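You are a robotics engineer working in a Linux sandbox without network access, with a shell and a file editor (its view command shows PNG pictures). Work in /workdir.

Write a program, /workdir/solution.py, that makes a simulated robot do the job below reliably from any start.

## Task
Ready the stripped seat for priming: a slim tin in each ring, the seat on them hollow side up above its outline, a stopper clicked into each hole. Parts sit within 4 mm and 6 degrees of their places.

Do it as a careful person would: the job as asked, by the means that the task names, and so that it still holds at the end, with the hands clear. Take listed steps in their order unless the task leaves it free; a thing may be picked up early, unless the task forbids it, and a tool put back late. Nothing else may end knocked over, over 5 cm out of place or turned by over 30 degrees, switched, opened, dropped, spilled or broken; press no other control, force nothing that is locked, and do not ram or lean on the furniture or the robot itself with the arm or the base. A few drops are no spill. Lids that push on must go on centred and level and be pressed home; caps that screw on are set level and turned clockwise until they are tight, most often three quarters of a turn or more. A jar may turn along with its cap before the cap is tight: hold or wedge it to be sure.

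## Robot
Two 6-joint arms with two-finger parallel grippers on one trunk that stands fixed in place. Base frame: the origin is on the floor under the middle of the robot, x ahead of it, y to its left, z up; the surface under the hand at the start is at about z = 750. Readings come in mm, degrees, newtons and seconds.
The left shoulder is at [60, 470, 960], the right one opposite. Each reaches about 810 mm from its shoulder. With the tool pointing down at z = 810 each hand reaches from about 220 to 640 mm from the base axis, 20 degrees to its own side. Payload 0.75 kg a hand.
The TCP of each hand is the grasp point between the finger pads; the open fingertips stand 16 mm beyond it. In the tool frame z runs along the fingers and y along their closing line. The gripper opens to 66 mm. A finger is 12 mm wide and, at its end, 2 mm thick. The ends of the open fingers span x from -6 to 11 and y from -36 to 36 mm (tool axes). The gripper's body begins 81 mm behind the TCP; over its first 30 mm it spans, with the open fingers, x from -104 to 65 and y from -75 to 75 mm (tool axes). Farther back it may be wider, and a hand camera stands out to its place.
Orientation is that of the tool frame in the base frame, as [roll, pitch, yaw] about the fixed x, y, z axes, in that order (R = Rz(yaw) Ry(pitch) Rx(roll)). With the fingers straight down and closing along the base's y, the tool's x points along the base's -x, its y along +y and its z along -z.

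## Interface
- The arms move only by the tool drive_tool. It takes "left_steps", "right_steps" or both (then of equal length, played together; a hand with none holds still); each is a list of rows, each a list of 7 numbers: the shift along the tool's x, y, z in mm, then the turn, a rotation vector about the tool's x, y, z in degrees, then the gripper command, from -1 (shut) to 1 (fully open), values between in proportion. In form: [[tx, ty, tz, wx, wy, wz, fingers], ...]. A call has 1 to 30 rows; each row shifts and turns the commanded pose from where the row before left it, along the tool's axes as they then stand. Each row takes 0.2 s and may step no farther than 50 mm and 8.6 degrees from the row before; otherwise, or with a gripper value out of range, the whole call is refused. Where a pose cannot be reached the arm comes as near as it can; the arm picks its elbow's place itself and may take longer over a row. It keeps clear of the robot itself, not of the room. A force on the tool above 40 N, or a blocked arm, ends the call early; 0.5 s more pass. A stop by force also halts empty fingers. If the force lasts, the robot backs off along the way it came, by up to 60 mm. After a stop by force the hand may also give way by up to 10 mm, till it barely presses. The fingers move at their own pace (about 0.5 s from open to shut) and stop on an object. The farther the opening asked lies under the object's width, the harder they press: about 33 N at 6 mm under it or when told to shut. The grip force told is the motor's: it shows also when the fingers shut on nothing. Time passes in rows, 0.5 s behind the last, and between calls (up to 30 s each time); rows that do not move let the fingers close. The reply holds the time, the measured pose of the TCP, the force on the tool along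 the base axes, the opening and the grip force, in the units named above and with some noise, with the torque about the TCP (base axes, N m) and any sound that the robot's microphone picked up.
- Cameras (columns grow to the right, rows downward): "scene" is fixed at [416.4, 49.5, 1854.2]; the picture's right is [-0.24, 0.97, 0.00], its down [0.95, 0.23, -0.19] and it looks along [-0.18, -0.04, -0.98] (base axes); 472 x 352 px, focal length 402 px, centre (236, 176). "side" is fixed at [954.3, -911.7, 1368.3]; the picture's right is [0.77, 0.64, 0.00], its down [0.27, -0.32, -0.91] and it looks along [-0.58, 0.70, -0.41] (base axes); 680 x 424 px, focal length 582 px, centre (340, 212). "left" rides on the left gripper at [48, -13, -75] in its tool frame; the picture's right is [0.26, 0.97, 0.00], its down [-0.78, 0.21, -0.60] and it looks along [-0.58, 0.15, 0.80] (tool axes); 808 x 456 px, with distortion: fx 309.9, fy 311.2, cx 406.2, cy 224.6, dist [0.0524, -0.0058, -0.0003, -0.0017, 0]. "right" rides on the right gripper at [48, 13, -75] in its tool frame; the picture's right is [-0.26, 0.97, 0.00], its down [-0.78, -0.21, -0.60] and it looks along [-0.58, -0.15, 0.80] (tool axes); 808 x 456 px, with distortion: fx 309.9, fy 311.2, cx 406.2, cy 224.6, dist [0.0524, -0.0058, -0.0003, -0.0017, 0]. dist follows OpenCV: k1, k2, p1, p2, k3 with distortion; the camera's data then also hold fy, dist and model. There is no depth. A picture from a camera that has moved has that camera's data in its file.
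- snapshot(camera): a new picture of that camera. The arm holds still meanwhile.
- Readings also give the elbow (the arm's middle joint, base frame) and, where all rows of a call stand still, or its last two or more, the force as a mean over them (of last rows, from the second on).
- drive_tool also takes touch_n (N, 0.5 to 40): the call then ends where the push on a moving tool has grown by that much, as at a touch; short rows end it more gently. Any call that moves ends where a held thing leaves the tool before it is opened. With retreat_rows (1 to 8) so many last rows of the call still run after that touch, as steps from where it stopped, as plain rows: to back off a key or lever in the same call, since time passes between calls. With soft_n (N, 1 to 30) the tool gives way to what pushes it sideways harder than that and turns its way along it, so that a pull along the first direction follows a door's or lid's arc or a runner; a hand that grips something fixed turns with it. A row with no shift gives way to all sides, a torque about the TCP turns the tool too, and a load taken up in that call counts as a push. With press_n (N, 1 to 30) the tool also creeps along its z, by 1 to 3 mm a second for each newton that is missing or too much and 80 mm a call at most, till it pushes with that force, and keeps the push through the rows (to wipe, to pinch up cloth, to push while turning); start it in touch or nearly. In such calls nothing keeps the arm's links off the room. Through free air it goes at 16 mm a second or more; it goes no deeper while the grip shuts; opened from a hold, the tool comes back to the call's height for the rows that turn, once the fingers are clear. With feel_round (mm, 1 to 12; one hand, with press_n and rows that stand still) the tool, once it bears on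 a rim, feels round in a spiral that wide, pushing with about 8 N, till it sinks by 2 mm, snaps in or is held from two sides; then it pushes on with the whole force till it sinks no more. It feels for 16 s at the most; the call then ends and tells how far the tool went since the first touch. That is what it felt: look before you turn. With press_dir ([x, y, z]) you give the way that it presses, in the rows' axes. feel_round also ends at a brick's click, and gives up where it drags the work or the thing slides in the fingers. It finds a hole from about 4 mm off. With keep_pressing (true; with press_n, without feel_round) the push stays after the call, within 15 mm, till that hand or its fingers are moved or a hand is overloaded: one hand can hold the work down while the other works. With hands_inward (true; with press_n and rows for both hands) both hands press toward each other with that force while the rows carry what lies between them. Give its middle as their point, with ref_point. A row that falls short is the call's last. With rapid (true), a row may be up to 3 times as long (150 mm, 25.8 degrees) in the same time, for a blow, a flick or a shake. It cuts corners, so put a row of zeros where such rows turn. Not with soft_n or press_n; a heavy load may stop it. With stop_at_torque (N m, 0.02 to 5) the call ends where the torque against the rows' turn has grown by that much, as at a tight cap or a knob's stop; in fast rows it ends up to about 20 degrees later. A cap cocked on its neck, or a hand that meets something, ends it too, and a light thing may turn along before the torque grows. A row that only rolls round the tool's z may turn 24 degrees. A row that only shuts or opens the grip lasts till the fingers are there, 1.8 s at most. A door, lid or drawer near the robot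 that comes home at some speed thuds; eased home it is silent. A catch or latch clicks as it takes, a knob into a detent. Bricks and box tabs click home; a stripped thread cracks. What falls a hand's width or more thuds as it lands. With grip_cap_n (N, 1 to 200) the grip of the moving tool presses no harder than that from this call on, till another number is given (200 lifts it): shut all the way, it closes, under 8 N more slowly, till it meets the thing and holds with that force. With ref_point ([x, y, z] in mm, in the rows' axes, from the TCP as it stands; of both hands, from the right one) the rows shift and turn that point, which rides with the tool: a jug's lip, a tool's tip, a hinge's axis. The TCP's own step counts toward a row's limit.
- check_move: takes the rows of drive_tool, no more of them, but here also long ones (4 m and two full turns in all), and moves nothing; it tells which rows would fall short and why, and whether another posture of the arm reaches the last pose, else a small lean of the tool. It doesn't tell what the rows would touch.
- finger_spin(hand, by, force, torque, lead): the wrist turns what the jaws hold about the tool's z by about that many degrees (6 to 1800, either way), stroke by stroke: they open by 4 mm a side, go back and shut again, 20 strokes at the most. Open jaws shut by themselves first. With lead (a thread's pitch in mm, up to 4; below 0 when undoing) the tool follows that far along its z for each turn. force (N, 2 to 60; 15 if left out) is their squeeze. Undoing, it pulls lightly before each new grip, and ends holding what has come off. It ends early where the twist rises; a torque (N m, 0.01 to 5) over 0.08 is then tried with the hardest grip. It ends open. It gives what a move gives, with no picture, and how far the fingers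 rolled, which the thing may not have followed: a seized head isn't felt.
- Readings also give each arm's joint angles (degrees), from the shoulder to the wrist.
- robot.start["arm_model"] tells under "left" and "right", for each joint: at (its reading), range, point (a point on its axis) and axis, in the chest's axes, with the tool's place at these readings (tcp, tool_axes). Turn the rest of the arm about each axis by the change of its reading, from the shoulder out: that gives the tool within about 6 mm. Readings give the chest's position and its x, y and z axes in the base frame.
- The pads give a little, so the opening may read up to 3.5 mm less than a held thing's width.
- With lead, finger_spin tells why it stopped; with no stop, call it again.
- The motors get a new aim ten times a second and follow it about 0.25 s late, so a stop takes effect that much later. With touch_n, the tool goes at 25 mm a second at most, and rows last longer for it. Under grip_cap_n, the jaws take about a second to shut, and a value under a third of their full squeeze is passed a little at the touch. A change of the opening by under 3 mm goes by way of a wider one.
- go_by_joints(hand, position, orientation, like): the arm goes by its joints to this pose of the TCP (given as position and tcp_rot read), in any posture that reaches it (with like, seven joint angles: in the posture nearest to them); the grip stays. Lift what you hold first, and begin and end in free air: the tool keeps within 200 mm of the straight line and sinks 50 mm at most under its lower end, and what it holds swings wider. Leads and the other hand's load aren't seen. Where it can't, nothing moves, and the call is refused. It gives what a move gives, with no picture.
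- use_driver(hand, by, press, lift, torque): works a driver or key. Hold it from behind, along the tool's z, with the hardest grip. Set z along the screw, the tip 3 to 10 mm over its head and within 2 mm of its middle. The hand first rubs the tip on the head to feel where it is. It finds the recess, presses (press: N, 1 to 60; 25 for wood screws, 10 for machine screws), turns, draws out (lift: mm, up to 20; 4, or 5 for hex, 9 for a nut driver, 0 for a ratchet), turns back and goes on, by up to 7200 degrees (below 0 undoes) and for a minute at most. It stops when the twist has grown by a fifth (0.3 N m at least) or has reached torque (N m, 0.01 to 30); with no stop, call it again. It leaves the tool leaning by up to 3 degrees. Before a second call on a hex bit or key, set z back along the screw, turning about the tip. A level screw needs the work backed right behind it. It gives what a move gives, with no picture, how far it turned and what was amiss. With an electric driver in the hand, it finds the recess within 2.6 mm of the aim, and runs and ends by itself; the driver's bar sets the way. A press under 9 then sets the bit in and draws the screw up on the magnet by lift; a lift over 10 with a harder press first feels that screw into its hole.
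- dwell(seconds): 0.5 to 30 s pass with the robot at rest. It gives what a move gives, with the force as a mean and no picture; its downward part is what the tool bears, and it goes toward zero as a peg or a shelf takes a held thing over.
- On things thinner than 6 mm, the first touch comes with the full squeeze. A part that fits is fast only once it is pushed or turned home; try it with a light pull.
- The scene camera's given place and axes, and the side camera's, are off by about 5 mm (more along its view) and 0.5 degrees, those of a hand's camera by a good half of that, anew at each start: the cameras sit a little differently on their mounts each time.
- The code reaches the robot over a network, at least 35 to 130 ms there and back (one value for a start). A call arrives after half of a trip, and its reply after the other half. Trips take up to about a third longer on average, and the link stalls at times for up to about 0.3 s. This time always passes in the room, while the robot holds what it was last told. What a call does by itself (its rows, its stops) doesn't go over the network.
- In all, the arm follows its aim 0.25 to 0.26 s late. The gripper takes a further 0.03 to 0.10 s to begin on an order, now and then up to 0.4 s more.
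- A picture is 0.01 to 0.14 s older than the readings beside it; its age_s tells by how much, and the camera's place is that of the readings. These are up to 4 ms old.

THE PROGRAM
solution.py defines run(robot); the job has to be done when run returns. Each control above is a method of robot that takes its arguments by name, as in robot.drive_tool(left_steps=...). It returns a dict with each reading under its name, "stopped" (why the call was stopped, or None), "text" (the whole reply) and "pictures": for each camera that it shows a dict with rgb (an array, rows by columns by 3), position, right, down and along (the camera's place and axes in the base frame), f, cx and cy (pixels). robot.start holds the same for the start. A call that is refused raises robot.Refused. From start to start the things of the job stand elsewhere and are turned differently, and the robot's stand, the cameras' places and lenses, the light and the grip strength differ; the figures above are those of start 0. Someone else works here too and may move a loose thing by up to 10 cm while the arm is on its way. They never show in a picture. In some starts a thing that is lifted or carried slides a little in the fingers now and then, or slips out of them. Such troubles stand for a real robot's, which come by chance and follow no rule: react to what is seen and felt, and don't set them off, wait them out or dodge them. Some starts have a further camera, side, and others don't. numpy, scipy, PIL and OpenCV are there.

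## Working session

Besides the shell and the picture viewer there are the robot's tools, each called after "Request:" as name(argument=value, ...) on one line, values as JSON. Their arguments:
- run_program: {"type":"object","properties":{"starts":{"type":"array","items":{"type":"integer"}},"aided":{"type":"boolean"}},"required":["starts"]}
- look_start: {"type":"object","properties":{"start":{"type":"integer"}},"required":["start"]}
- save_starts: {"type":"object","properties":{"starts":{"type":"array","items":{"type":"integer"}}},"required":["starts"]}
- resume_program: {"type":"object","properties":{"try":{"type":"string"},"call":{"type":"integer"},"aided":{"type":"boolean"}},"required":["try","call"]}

Start 0 reads:
clock: 0.0
left_position: [319.4, 154.4, 1031.8]
left_tcp_rot: [179.5, -0.3, 179.9]
left_wrist_force: [0.1, -0.4, 1.8]
left_wrist_torque: [0.0, 0.01, 0.0]
left_width: 66.0
left_finger_force: 0.0
left_joint angles: [50.6, 10.0, 0.0, 82.6, 0.0, 88.0, 50.5]
left_elbow: [131.0, 385.8, 1244.2]
right_position: [277.1, -85.1, 1059.4]
right_tcp_rot: [-179.3, -0.2, 180.0]
right_wrist_force: [0.8, -0.5, -0.1]
right_wrist_torque: [0.05, -0.02, 0.0]
right_width: 66.0
right_finger_force: 0.0
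right_joint angles: [60.6, 17.3, 0.0, 66.9, -0.1, 96.6, 60.6]
right_elbow: [133.9, -341.9, 1223.7]
chest position: [0.3, 0.0, 960.1]
chest axes: [[1.0, -0.0002, 0.0], [0.0002, 1.0, 0.0], [0.0, 0.0, 1.0]]
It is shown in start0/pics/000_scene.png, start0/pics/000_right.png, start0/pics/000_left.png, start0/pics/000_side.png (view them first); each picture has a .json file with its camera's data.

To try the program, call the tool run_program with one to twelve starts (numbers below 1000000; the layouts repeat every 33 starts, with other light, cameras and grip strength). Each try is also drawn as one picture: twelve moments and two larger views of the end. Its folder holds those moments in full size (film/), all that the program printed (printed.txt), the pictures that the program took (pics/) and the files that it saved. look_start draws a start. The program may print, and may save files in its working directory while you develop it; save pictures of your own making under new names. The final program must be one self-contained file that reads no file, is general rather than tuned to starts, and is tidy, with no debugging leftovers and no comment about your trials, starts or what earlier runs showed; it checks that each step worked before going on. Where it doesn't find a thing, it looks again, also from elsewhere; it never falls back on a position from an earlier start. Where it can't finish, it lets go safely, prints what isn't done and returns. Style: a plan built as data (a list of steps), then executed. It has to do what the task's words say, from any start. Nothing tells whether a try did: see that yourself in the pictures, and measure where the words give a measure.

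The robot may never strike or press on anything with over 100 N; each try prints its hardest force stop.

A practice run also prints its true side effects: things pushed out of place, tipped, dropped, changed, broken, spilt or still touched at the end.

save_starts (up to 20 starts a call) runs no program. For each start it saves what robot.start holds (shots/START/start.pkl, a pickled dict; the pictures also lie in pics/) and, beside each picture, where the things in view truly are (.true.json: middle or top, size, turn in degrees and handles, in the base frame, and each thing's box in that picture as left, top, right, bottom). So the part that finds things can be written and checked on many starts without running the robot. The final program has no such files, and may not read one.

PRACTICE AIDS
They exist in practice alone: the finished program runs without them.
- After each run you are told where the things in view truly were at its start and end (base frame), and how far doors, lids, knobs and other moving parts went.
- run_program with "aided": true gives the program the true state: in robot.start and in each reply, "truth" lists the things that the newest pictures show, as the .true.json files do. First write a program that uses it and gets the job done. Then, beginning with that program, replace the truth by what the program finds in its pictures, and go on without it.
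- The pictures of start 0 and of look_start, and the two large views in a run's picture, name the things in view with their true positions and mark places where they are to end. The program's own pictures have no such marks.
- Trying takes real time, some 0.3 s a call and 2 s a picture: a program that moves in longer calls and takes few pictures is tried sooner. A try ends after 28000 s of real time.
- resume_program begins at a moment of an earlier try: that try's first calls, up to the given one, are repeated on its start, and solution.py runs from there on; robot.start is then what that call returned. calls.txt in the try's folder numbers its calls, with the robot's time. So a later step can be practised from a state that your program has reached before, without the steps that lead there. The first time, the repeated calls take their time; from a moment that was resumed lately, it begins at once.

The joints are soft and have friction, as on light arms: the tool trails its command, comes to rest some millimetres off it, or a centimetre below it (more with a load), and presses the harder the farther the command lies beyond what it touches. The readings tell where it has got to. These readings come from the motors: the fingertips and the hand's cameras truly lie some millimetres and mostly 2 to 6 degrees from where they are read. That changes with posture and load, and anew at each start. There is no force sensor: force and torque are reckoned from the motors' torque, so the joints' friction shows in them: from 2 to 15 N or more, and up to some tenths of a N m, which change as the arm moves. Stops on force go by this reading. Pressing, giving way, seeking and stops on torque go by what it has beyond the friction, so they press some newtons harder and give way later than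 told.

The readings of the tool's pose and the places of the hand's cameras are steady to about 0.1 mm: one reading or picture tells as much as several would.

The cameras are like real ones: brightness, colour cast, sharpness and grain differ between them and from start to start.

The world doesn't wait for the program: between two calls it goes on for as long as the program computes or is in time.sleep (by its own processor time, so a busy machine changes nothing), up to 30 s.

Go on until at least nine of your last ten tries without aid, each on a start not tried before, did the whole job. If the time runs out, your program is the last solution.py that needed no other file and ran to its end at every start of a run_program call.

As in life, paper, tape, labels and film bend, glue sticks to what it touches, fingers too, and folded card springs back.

```bash
cd /workdir; ls -laR . | head -50; cat start0/pics/*.json; nproc; free -g; python3 -V
```

```text
.:
total 16
drwxr-xr-x  4 agent agent 4096 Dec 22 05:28 .
drwxr-xr-x 22 root  root  4096 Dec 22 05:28 ..
drwxr-xr-x  2 agent agent 4096 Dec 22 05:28 pics
drwxr-xr-x  3 agent agent 4096 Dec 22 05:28 start0

./pics:
total 8
drwxr-xr-x 2 agent agent 4096 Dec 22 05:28 .
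drwxr-xr-x 4 agent agent 4096 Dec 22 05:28 ..

./start0:
total 12
drwxr-xr-x 3 agent agent 4096 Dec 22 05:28 .
drwxr-xr-x 4 agent agent 4096 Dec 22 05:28 ..
drwxr-xr-x 2 agent agent 4096 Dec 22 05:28 pics

./start0/pics:
total 1648
drwxr-xr-x 2 agent agent   4096 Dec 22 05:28 .
drwxr-xr-x 3 agent agent   4096 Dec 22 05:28 ..
-rw-r--r-- 1 agent agent    274 Jan  1  1970 000_left.json
-rw-r--r-- 1 agent agent 476260 Jan  1  1970 000_left.png
-rw-r--r-- 1 agent agent    278 Jan  1  1970 000_right.json
-rw-r--r-- 1 agent agent 472486 Jan  1  1970 000_right.png
-rw-r--r-- 1 agent agent    194 Jan  1  1970 000_scene.json
-rw-r--r-- 1 agent agent 267525 Jan  1  1970 000_scene.png
-rw-r--r-- 1 agent agent    193 Jan  1  1970 000_side.json
-rw-r--r-- 1 agent agent 434833 Jan  1  1970 000_side.png
{"position": [270.5, 140.6, 1106.9], "right": [-0.2552, 0.9668, 0.008], "down": [0.7784, 0.2005, 0.5949], "along": [0.5736, 0.158, -0.8038], "f": 309.9, "cx": 406.2, "cy": 224.6, "fy": 311.2, "dist": [0.0524, -0.0058, -0.0003, -0.0017, 0], "model": "radial", "age_s": 0.119}{"position": [229.4, -71.4, 1134.8], "right": [0.2552, 0.9668, -0.0135], "down": [0.7771, -0.1967, 0.5978], "along": [0.5753, -0.1631, -0.8015], "f": 309.9, "cx": 406.2, "cy": 224.6, "fy": 311.2, "dist": [0.0524, -0.0058, -0.0003, -0.0017, 0], "model": "radial", "age_s": 0.118}{"position": [416.4, 49.5, 1854.2], "right": [-0.237, 0.9715, 0.0], "down": [0.9544, 0.2329, -0.1866], "along": [-0.1813, -0.0442, -0.9824], "f": 402.3, "cx": 236.0, "cy": 176.0, "age_s": 0.136}{"position": [954.3, -911.7, 1368.3], "right": [0.7684, 0.64, 0.0], "down": [0.2656, -0.3189, -0.9098], "along": [-0.5823, 0.6991, -0.415], "f": 582.5, "cx": 340.0, "cy": 212.0, "age_s": 0.132}2
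               total        used        free      shared  buff/cache   available
Mem:               3           0           3           0           0           3
Swap:              0           0           0
Python 3.13.15
```

View /workdir/start0/pics/000_scene.png

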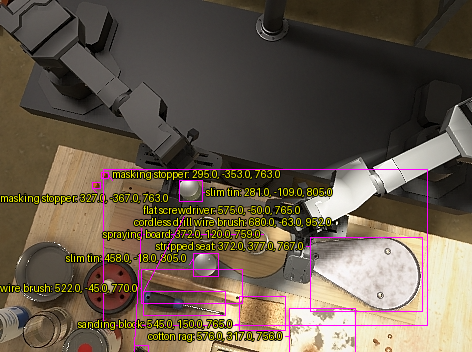

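View /workdir/start0/pics/000_right.png

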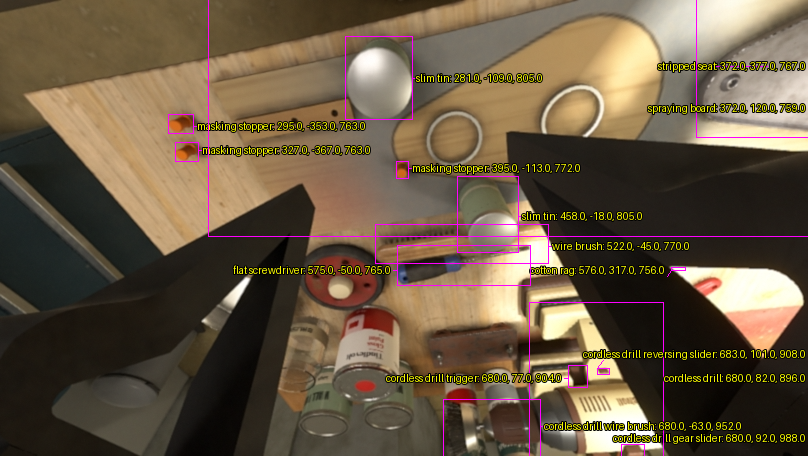

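View /workdir/start0/pics/000_left.png

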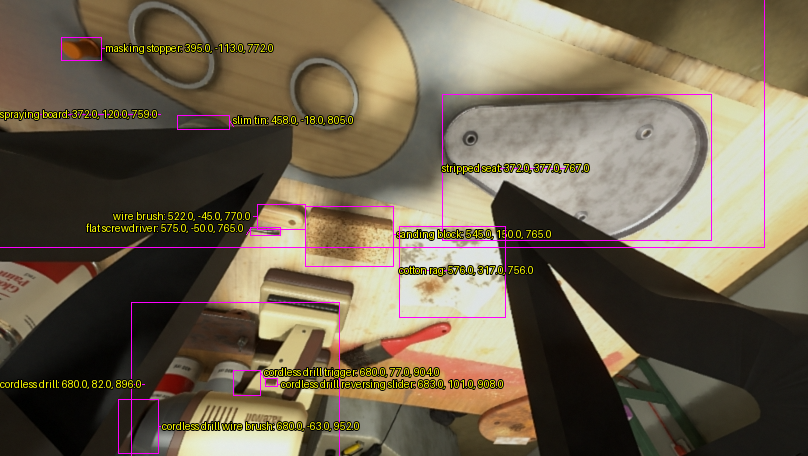

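View /workdir/start0/pics/000_side.png

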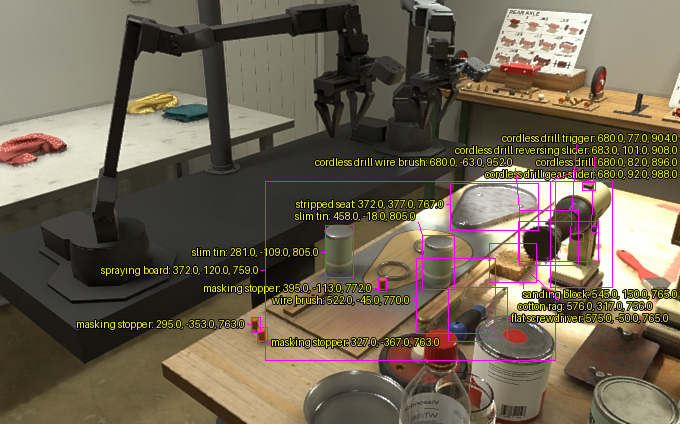

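Request:
save_starts(starts=[0,1,2,3,4,5,6,7,8,9,10,11,12,13,14,15,16,17,18,19])

```text
shots/0: start.pkl, pics/000_scene.true.json, pics/000_right.true.json, pics/000_left.true.json, pics/000_side.true.json
shots/1: start.pkl, pics/000_scene.true.json, pics/000_right.true.json, pics/000_left.true.json, pics/000_side.true.json
shots/2: start.pkl, pics/000_scene.true.json, pics/000_right.true.json, pics/000_left.true.json, pics/000_side.true.json
shots/3: start.pkl, pics/000_scene.true.json, pics/000_right.true.json, pics/000_left.true.json, pics/000_side.true.json
shots/4: start.pkl, pics/000_scene.true.json, pics/000_right.true.json, pics/000_left.true.json, pics/000_side.true.json
shots/5: start.pkl, pics/000_scene.true.json, pics/000_right.true.json, pics/000_left.true.json, pics/000_side.true.json
shots/6: start.pkl, pics/000_scene.true.json, pics/000_right.true.json, pics/000_left.true.json, pics/000_side.true.json
shots/7: start.pkl, pics/000_scene.true.json, pics/000_right.true.json, pics/000_left.true.json, pics/000_side.true.json
shots/8: start.pkl, pics/000_scene.true.json, pics/000_right.true.json, pics/000_left.true.json, pics/000_side.true.json
shots/9: start.pkl, pics/000_scene.true.json, pics/000_right.true.json, pics/000_left.true.json, pics/000_side.true.json
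shots/10: start.pkl, pics/000_scene.true.json, pics/000_right.true.json, pics/000_left.true.json, pics/000_side.true.json
shots/11: start.pkl, pics/000_scene.true.json, pics/000_right.true.json, pics/000_left.true.json, pics/000_side.true.json
shots/12: start.pkl, pics/000_scene.true.json, pics/000_right.true.json, pics/000_left.true.json, pics/000_side.true.json
shots/13: start.pkl, pics/000_scene.true.json, pics/000_right.true.json, pics/000_left.true.json, pics/000_side.true.json
shots/14: start.pkl, pics/000_scene.true.json, pics/000_right.true.json, pics/000_left.true.json, pics/000_side.true.json
shots/15: start.pkl, pics/000_scene.true.json, pics/000_right.true.json, pics/000_left.true.json, pics/000_side.true.json
shots/16: start.pkl, pics/000_scene.true.json, pics/000_right.true.json, pics/000_left.true.json, pics/000_side.true.json
shots/17: start.pkl, pics/000_scene.true.json, pics/000_right.true.json, pics/000_left.true.json, pics/000_side.true.json
shots/18: start.pkl, pics/000_scene.true.json, pics/000_right.true.json, pics/000_left.true.json, pics/000_side.true.json
shots/19: start.pkl, pics/000_scene.true.json, pics/000_right.true.json, pics/000_left.true.json, pics/000_side.true.json
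```

```bash
cd /workdir; ls -la shots/0 shots/0/pics; cat shots/0/pics/000_scene.true.json; echo; python3 -c "
import pickle
s=pickle.load(open('shots/0/start.pkl','rb'))
for k,v in s.items():
    if k!='pictures': print(k,':',v)
for k,v in s['pictures'].items(): print(k,{a:(b if a!='rgb' else b.shape) for a,b in v.items()})
"; pip list 2>/dev/null
```

```text
shots/0:
total 3508
drwxr-xr-x  3 agent agent    4096 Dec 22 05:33 .
drwxr-xr-x 22 agent agent    4096 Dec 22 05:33 ..
drwxr-xr-x  2 agent agent    4096 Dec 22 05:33 pics
-rw-r--r--  1 agent agent 3579312 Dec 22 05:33 start.pkl

shots/0/pics:
total 1640
drwxr-xr-x 2 agent agent   4096 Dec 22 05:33 .
drwxr-xr-x 3 agent agent   4096 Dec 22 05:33 ..
-rw-r--r-- 1 agent agent    274 Jan  1  1970 000_left.json
-rw-r--r-- 1 agent agent 479763 Jan  1  1970 000_left.png
-rw-r--r-- 1 agent agent   3087 Jan  1  1970 000_left.true.json
-rw-r--r-- 1 agent agent    278 Jan  1  1970 000_right.json
-rw-r--r-- 1 agent agent 467223 Jan  1  1970 000_right.png
-rw-r--r-- 1 agent agent   3176 Jan  1  1970 000_right.true.json
-rw-r--r-- 1 agent agent    194 Jan  1  1970 000_scene.json
-rw-r--r-- 1 agent agent 257855 Jan  1  1970 000_scene.png
-rw-r--r-- 1 agent agent   3061 Jan  1  1970 000_scene.true.json
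-rw-r--r-- 1 agent agent    193 Jan  1  1970 000_side.json
-rw-r--r-- 1 agent agent 423212 Jan  1  1970 000_side.png
-rw-r--r-- 1 agent agent   3207 Jan  1  1970 000_side.true.json
{"time_s": 0.0, "things": [{"name": "stripped seat", "centre": [372.0, 377.0, 767.0], "size": [308.0, 189.0, 16.0], "yaw": -90.0, "tilt": 0, "foot_top_z": [759.0, 775.0], "box": [310, 237, 422, 311]}, {"name": "slim tin", "centre": [458.0, -18.0, 805.0], "size": [56.0, 56.0, 92.0], "yaw": 84.0, "tilt": 0, "foot_top_z": [759.0, 851.0], "box": [193, 253, 218, 276]}, {"name": "slim tin", "centre": [281.0, -109.0, 805.0], "size": [56.0, 56.0, 92.0], "yaw": -52.0, "tilt": 0, "foot_top_z": [759.0, 851.0], "box": [179, 180, 202, 201]}, {"name": "masking stopper", "centre": [295.0, -353.0, 763.0], "size": [14.0, 14.0, 26.0], "yaw": -82.0, "tilt": 0, "foot_top_z": [750.0, 776.0], "box": [101, 172, 108, 178]}, {"name": "masking stopper", "centre": [327.0, -367.0, 763.0], "size": [14.0, 14.0, 26.0], "yaw": 31.0, "tilt": 0, "foot_top_z": [750.0, 776.0], "box": [92, 182, 100, 188]}, {"name": "masking stopper", "centre": [395.0, -113.0, 772.0], "size": [14.0, 14.0, 26.0], "yaw": 161.0, "tilt": 0, "foot_top_z": [759.0, 785.0]}, {"name": "spraying board", "centre": [372.0, 120.0, 759.0], "size": [840.0, 220.0, 19.0], "yaw": -90.0, "tilt": 0, "foot_top_z": [750.0, 769.0], "box": [103, 169, 427, 325]}, {"name": "sanding block", "centre": [545.0, 150.0, 765.0], "size": [110.0, 62.0, 30.0], "yaw": -86.0, "tilt": 0, "foot_top_z": [750.0, 780.0], "box": [239, 296, 285, 330]}, {"name": "cordless drill gear slider", "centre": [680.0, 92.0, 988.0], "handles": [[680.0, 92.0, 991.0]], "moves": "slides", "axis": [0.0, -1.0, 0.0], "now": 0.0, "shut_open": [0.0, 14.0]}, {"name": "wire brush", "centre": [522.0, -45.0, 770.0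], "size": [266.0, 30.0, 40.0], "yaw": -90.0, "tilt": 0, "foot_top_z": [750.0, 790.0], "handles": [[522.0, 31.0, 783.0]], "box": [141, 269, 242, 303]}, {"name": "cordless drill", "centre": [680.0, 82.0, 896.0], "size": [159.0, 68.0, 180.0], "yaw": -90.0, "tilt": 180, "foot_top_z": [806.0, 986.0]}, {"name": "cordless drill reversing slider", "centre": [683.0, 101.0, 908.0], "handles": [[706.0, 101.0, 908.0]], "moves": "slides", "axis": [-1.0, 0.0, 0.0], "now": 0.0, "shut_open": [0.0, 6.0]}, {"name": "cordless drill trigger", "centre": [680.0, 77.0, 904.0], "handles": [[680.0, 66.0, 904.0]], "moves": "slides", "axis": [0.0, 1.0, 0.0], "now": -0.0, "shut_open": [0.0, 9.0]}, {"name": "cotton rag", "centre": [576.0, 317.0, 756.0], "corners": [[671.0, 257.0, 753.0], [639.0, 377.0, 766.0], [485.0, 383.0, 753.0], [518.0, 219.0, 753.0]], "top_z": 776.0, "own_corners": [[620.0, 357.0, 753.0], [671.0, 257.0, 753.0], [518.0, 219.0, 753.0], [485.0, 383.0, 753.0]], "lies_open": 0.94, "box": [289, 308, 355, 352]}, {"name": "cordless drill wire brush", "centre": [680.0, -63.0, 952.0], "moves": "turns", "axis": [0.0, -1.0, 0.0], "pivot": [680.0, 3.0, 952.0], "now": 0.0, "shut_open": [0.0, 360.0], "box": [134, 345, 148, 352]}, {"name": "flat screwdriver", "centre": [575.0, -50.0, 765.0], "size": [214.0, 34.0, 31.0], "yaw": 92.0, "tilt": 0, "foot_top_z": [750.0, 781.0], "handles": [[577.0, -110.0, 765.0]], "box": [143, 291, 225, 315]}]}
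stopped : None
text : clock: 0.0
left_position: [319.4, 154.4, 1031.8]
left_tcp_rot: [179.5, -0.3, 179.9]
left_wrist_force: [0.1, -0.4, 1.8]
left_wrist_torque: [0.0, 0.01, 0.0]
left_width: 66.0
left_finger_force: 0.0
left_joint angles: [50.6, 10.0, 0.0, 82.6, 0.0, 88.0, 50.5]
left_elbow: [131.0, 385.8, 1244.2]
right_position: [277.1, -85.1, 1059.4]
right_tcp_rot: [-179.3, -0.2, 180.0]
right_wrist_force: [0.8, -0.5, -0.1]
right_wrist_torque: [0.05, -0.02, 0.0]
right_width: 66.0
right_finger_force: 0.0
right_joint angles: [60.6, 17.3, 0.0, 66.9, -0.1, 96.6, 60.6]
right_elbow: [133.9, -341.9, 1223.7]
chest position: [0.3, 0.0, 960.1]
chest axes: [[1.0, -0.0002, 0.0], [0.0002, 1.0, 0.0], [0.0, 0.0, 1.0]]
clock : 0.0
left_position : [319.4, 154.4, 1031.8]
left_tcp_rot : [179.5, -0.3, 179.9]
left_wrist_force : [0.1, -0.4, 1.8]
left_wrist_torque : [0.0, 0.01, 0.0]
left_width : 66.0
left_finger_force : 0.0
left_joint angles : [50.6, 10.0, 0.0, 82.6, 0.0, 88.0, 50.5]
left_elbow : [131.0, 385.8, 1244.2]
right_position : [277.1, -85.1, 1059.4]
right_tcp_rot : [-179.3, -0.2, 180.0]
right_wrist_force : [0.8, -0.5, -0.1]
right_wrist_torque : [0.05, -0.02, 0.0]
right_width : 66.0
right_finger_force : 0.0
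right_joint angles : [60.6, 17.3, 0.0, 66.9, -0.1, 96.6, 60.6]
right_elbow : [133.9, -341.9, 1223.7]
chest position : [0.3, 0.0, 960.1]
chest axes : [[1.0, -0.0002, 0.0], [0.0002, 1.0, 0.0], [0.0, 0.0, 1.0]]
arm_model : {'left': {'at': [50.63, 10.02, 0.01, 82.58, -0.04, 88.04, 50.51], 'range': [[-175.0, 175.0], [-104.0, 70.0], [0.0, 0.0], [2.0, 178.0], [-175.0, 175.0], [-105.0, 126.0], [-175.0, 175.0]], 'point': [[60.0, 470.0, -48.0], [60.0, 470.0, 0.0], [60.0, 470.0, 0.0], [130.3, 384.3, 285.1], [257.0, 229.9, 276.0], [320.4, 152.7, 271.5], [319.7, 153.6, 166.8]], 'axis': [[0.0, 0.0, -1.0], [0.773, 0.6344, 0.0], [0.0, 0.0, 0.0], [0.773, 0.6344, 0.0], [-0.6337, 0.7722, 0.0453], [0.773, 0.6343, 0.0006], [0.0065, -0.0089, 0.9999]], 'slides': [False, False, False, False, False, False, False], 'tcp': [319.2, 154.4, 71.8], 'tool_axes': [[-1.0, 0.0013, 0.0057], [0.0014, 1.0, 0.0089], [-0.0057, 0.0089, -0.9999]]}, 'right': {'at': [60.64, 17.29, 0.0, 66.87, -0.11, 96.57, 60.57], 'range': [[-175.0, 175.0], [-104.0, 70.0], [0.0, 0.0], [2.0, 178.0], [-175.0, 175.0], [-105.0, 126.0], [-175.0, 175.0]], 'point': [[60.0, -470.0, -48.1], [60.0, -470.0, 0.0], [60.0, -470.0, 0.0], [131.6, -342.7, 268.7], [229.1, -169.3, 289.1], [277.9, -82.6, 299.3], [277.4, -83.9, 194.5]], 'axis': [[0.0, 0.0, 1.0], [-0.8716, 0.4903, 0.0], [0.0, 0.0, 0.0], [-0.8716, 0.4903, 0.0], [0.4877, 0.867, 0.1018], [-0.8715, 0.4905, -0.002], [-0.0046, -0.0121, -0.9999]], 'slides': [False, False, False, False, False, False, False], 'tcp': [277.1, -85.0, 99.5], 'tool_axes': [[-1.0, -0.0002, 0.0038], [-0.0002, 0.9999, -0.0121], [-0.0038, -0.0121, -0.9999]]}}
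scene {'position': array([ 416.4,   49.5, 1854.2]), 'right': array([-0.237 ,  0.9715,  0.    ]), 'down': array([ 0.9544,  0.2329, -0.1866]), 'along': array([-0.1813, -0.0442, -0.9824]), 'f': 402.3, 'cx': 236.0, 'cy': 176.0, 'age_s': 0.136, 'rgb': (352, 472, 3)}
right {'position': array([ 229.4,  -71.4, 1134.8]), 'right': array([ 0.2552,  0.9668, -0.0135]), 'down': array([ 0.7771, -0.1967,  0.5978]), 'along': array([ 0.5753, -0.1631, -0.8015]), 'f': 309.9, 'cx': 406.2, 'cy': 224.6, 'fy': 311.2, 'dist': array([ 0.0524, -0.0058, -0.0003, -0.0017,  0.    ]), 'model': 'radial', 'age_s': 0.118, 'rgb': (456, 808, 3)}
left {'position': array([ 270.5,  140.6, 1106.9]), 'right': array([-0.2552,  0.9668,  0.008 ]), 'down': array([0.7784, 0.2005, 0.5949]), 'along': array([ 0.5736,  0.158 , -0.8038]), 'f': 309.9, 'cx': 406.2, 'cy': 224.6, 'fy': 311.2, 'dist': array([ 0.0524, -0.0058, -0.0003, -0.0017,  0.    ]), 'model': 'radial', 'age_s': 0.119, 'rgb': (456, 808, 3)}
side {'position': array([ 954.3, -911.7, 1368.3]), 'right': array([0.7684, 0.64  , 0.    ]), 'down': array([ 0.2656, -0.3189, -0.9098]), 'along': array([-0.5823,  0.6991, -0.415 ]), 'f': 582.5, 'cx': 340.0, 'cy': 212.0, 'age_s': 0.132, 'rgb': (424, 680, 3)}
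```

Request:
save_starts(starts=[20,21,22,23,24,25,26,27,28,29,30,31,32])

```text
shots/20: start.pkl, pics/000_scene.true.json, pics/000_right.true.json, pics/000_left.true.json, pics/000_side.true.json
shots/21: start.pkl, pics/000_scene.true.json, pics/000_right.true.json, pics/000_left.true.json, pics/000_side.true.json
shots/22: start.pkl, pics/000_scene.true.json, pics/000_right.true.json, pics/000_left.true.json, pics/000_side.true.json
shots/23: start.pkl, pics/000_scene.true.json, pics/000_right.true.json, pics/000_left.true.json, pics/000_side.true.json
shots/24: start.pkl, pics/000_scene.true.json, pics/000_right.true.json, pics/000_left.true.json, pics/000_side.true.json
shots/25: start.pkl, pics/000_scene.true.json, pics/000_right.true.json, pics/000_left.true.json, pics/000_side.true.json
shots/26: start.pkl, pics/000_scene.true.json, pics/000_right.true.json, pics/000_left.true.json, pics/000_side.true.json
shots/27: start.pkl, pics/000_scene.true.json, pics/000_right.true.json, pics/000_left.true.json, pics/000_side.true.json
shots/28: start.pkl, pics/000_scene.true.json, pics/000_right.true.json, pics/000_left.true.json, pics/000_side.true.json
shots/29: start.pkl, pics/000_scene.true.json, pics/000_right.true.json, pics/000_left.true.json, pics/000_side.true.json
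shots/30: start.pkl, pics/000_scene.true.json, pics/000_right.true.json, pics/000_left.true.json, pics/000_side.true.json
shots/31: start.pkl, pics/000_scene.true.json, pics/000_right.true.json, pics/000_left.true.json, pics/000_side.true.json
shots/32: start.pkl, pics/000_scene.true.json, pics/000_right.true.json, pics/000_left.true.json, pics/000_side.true.json
```

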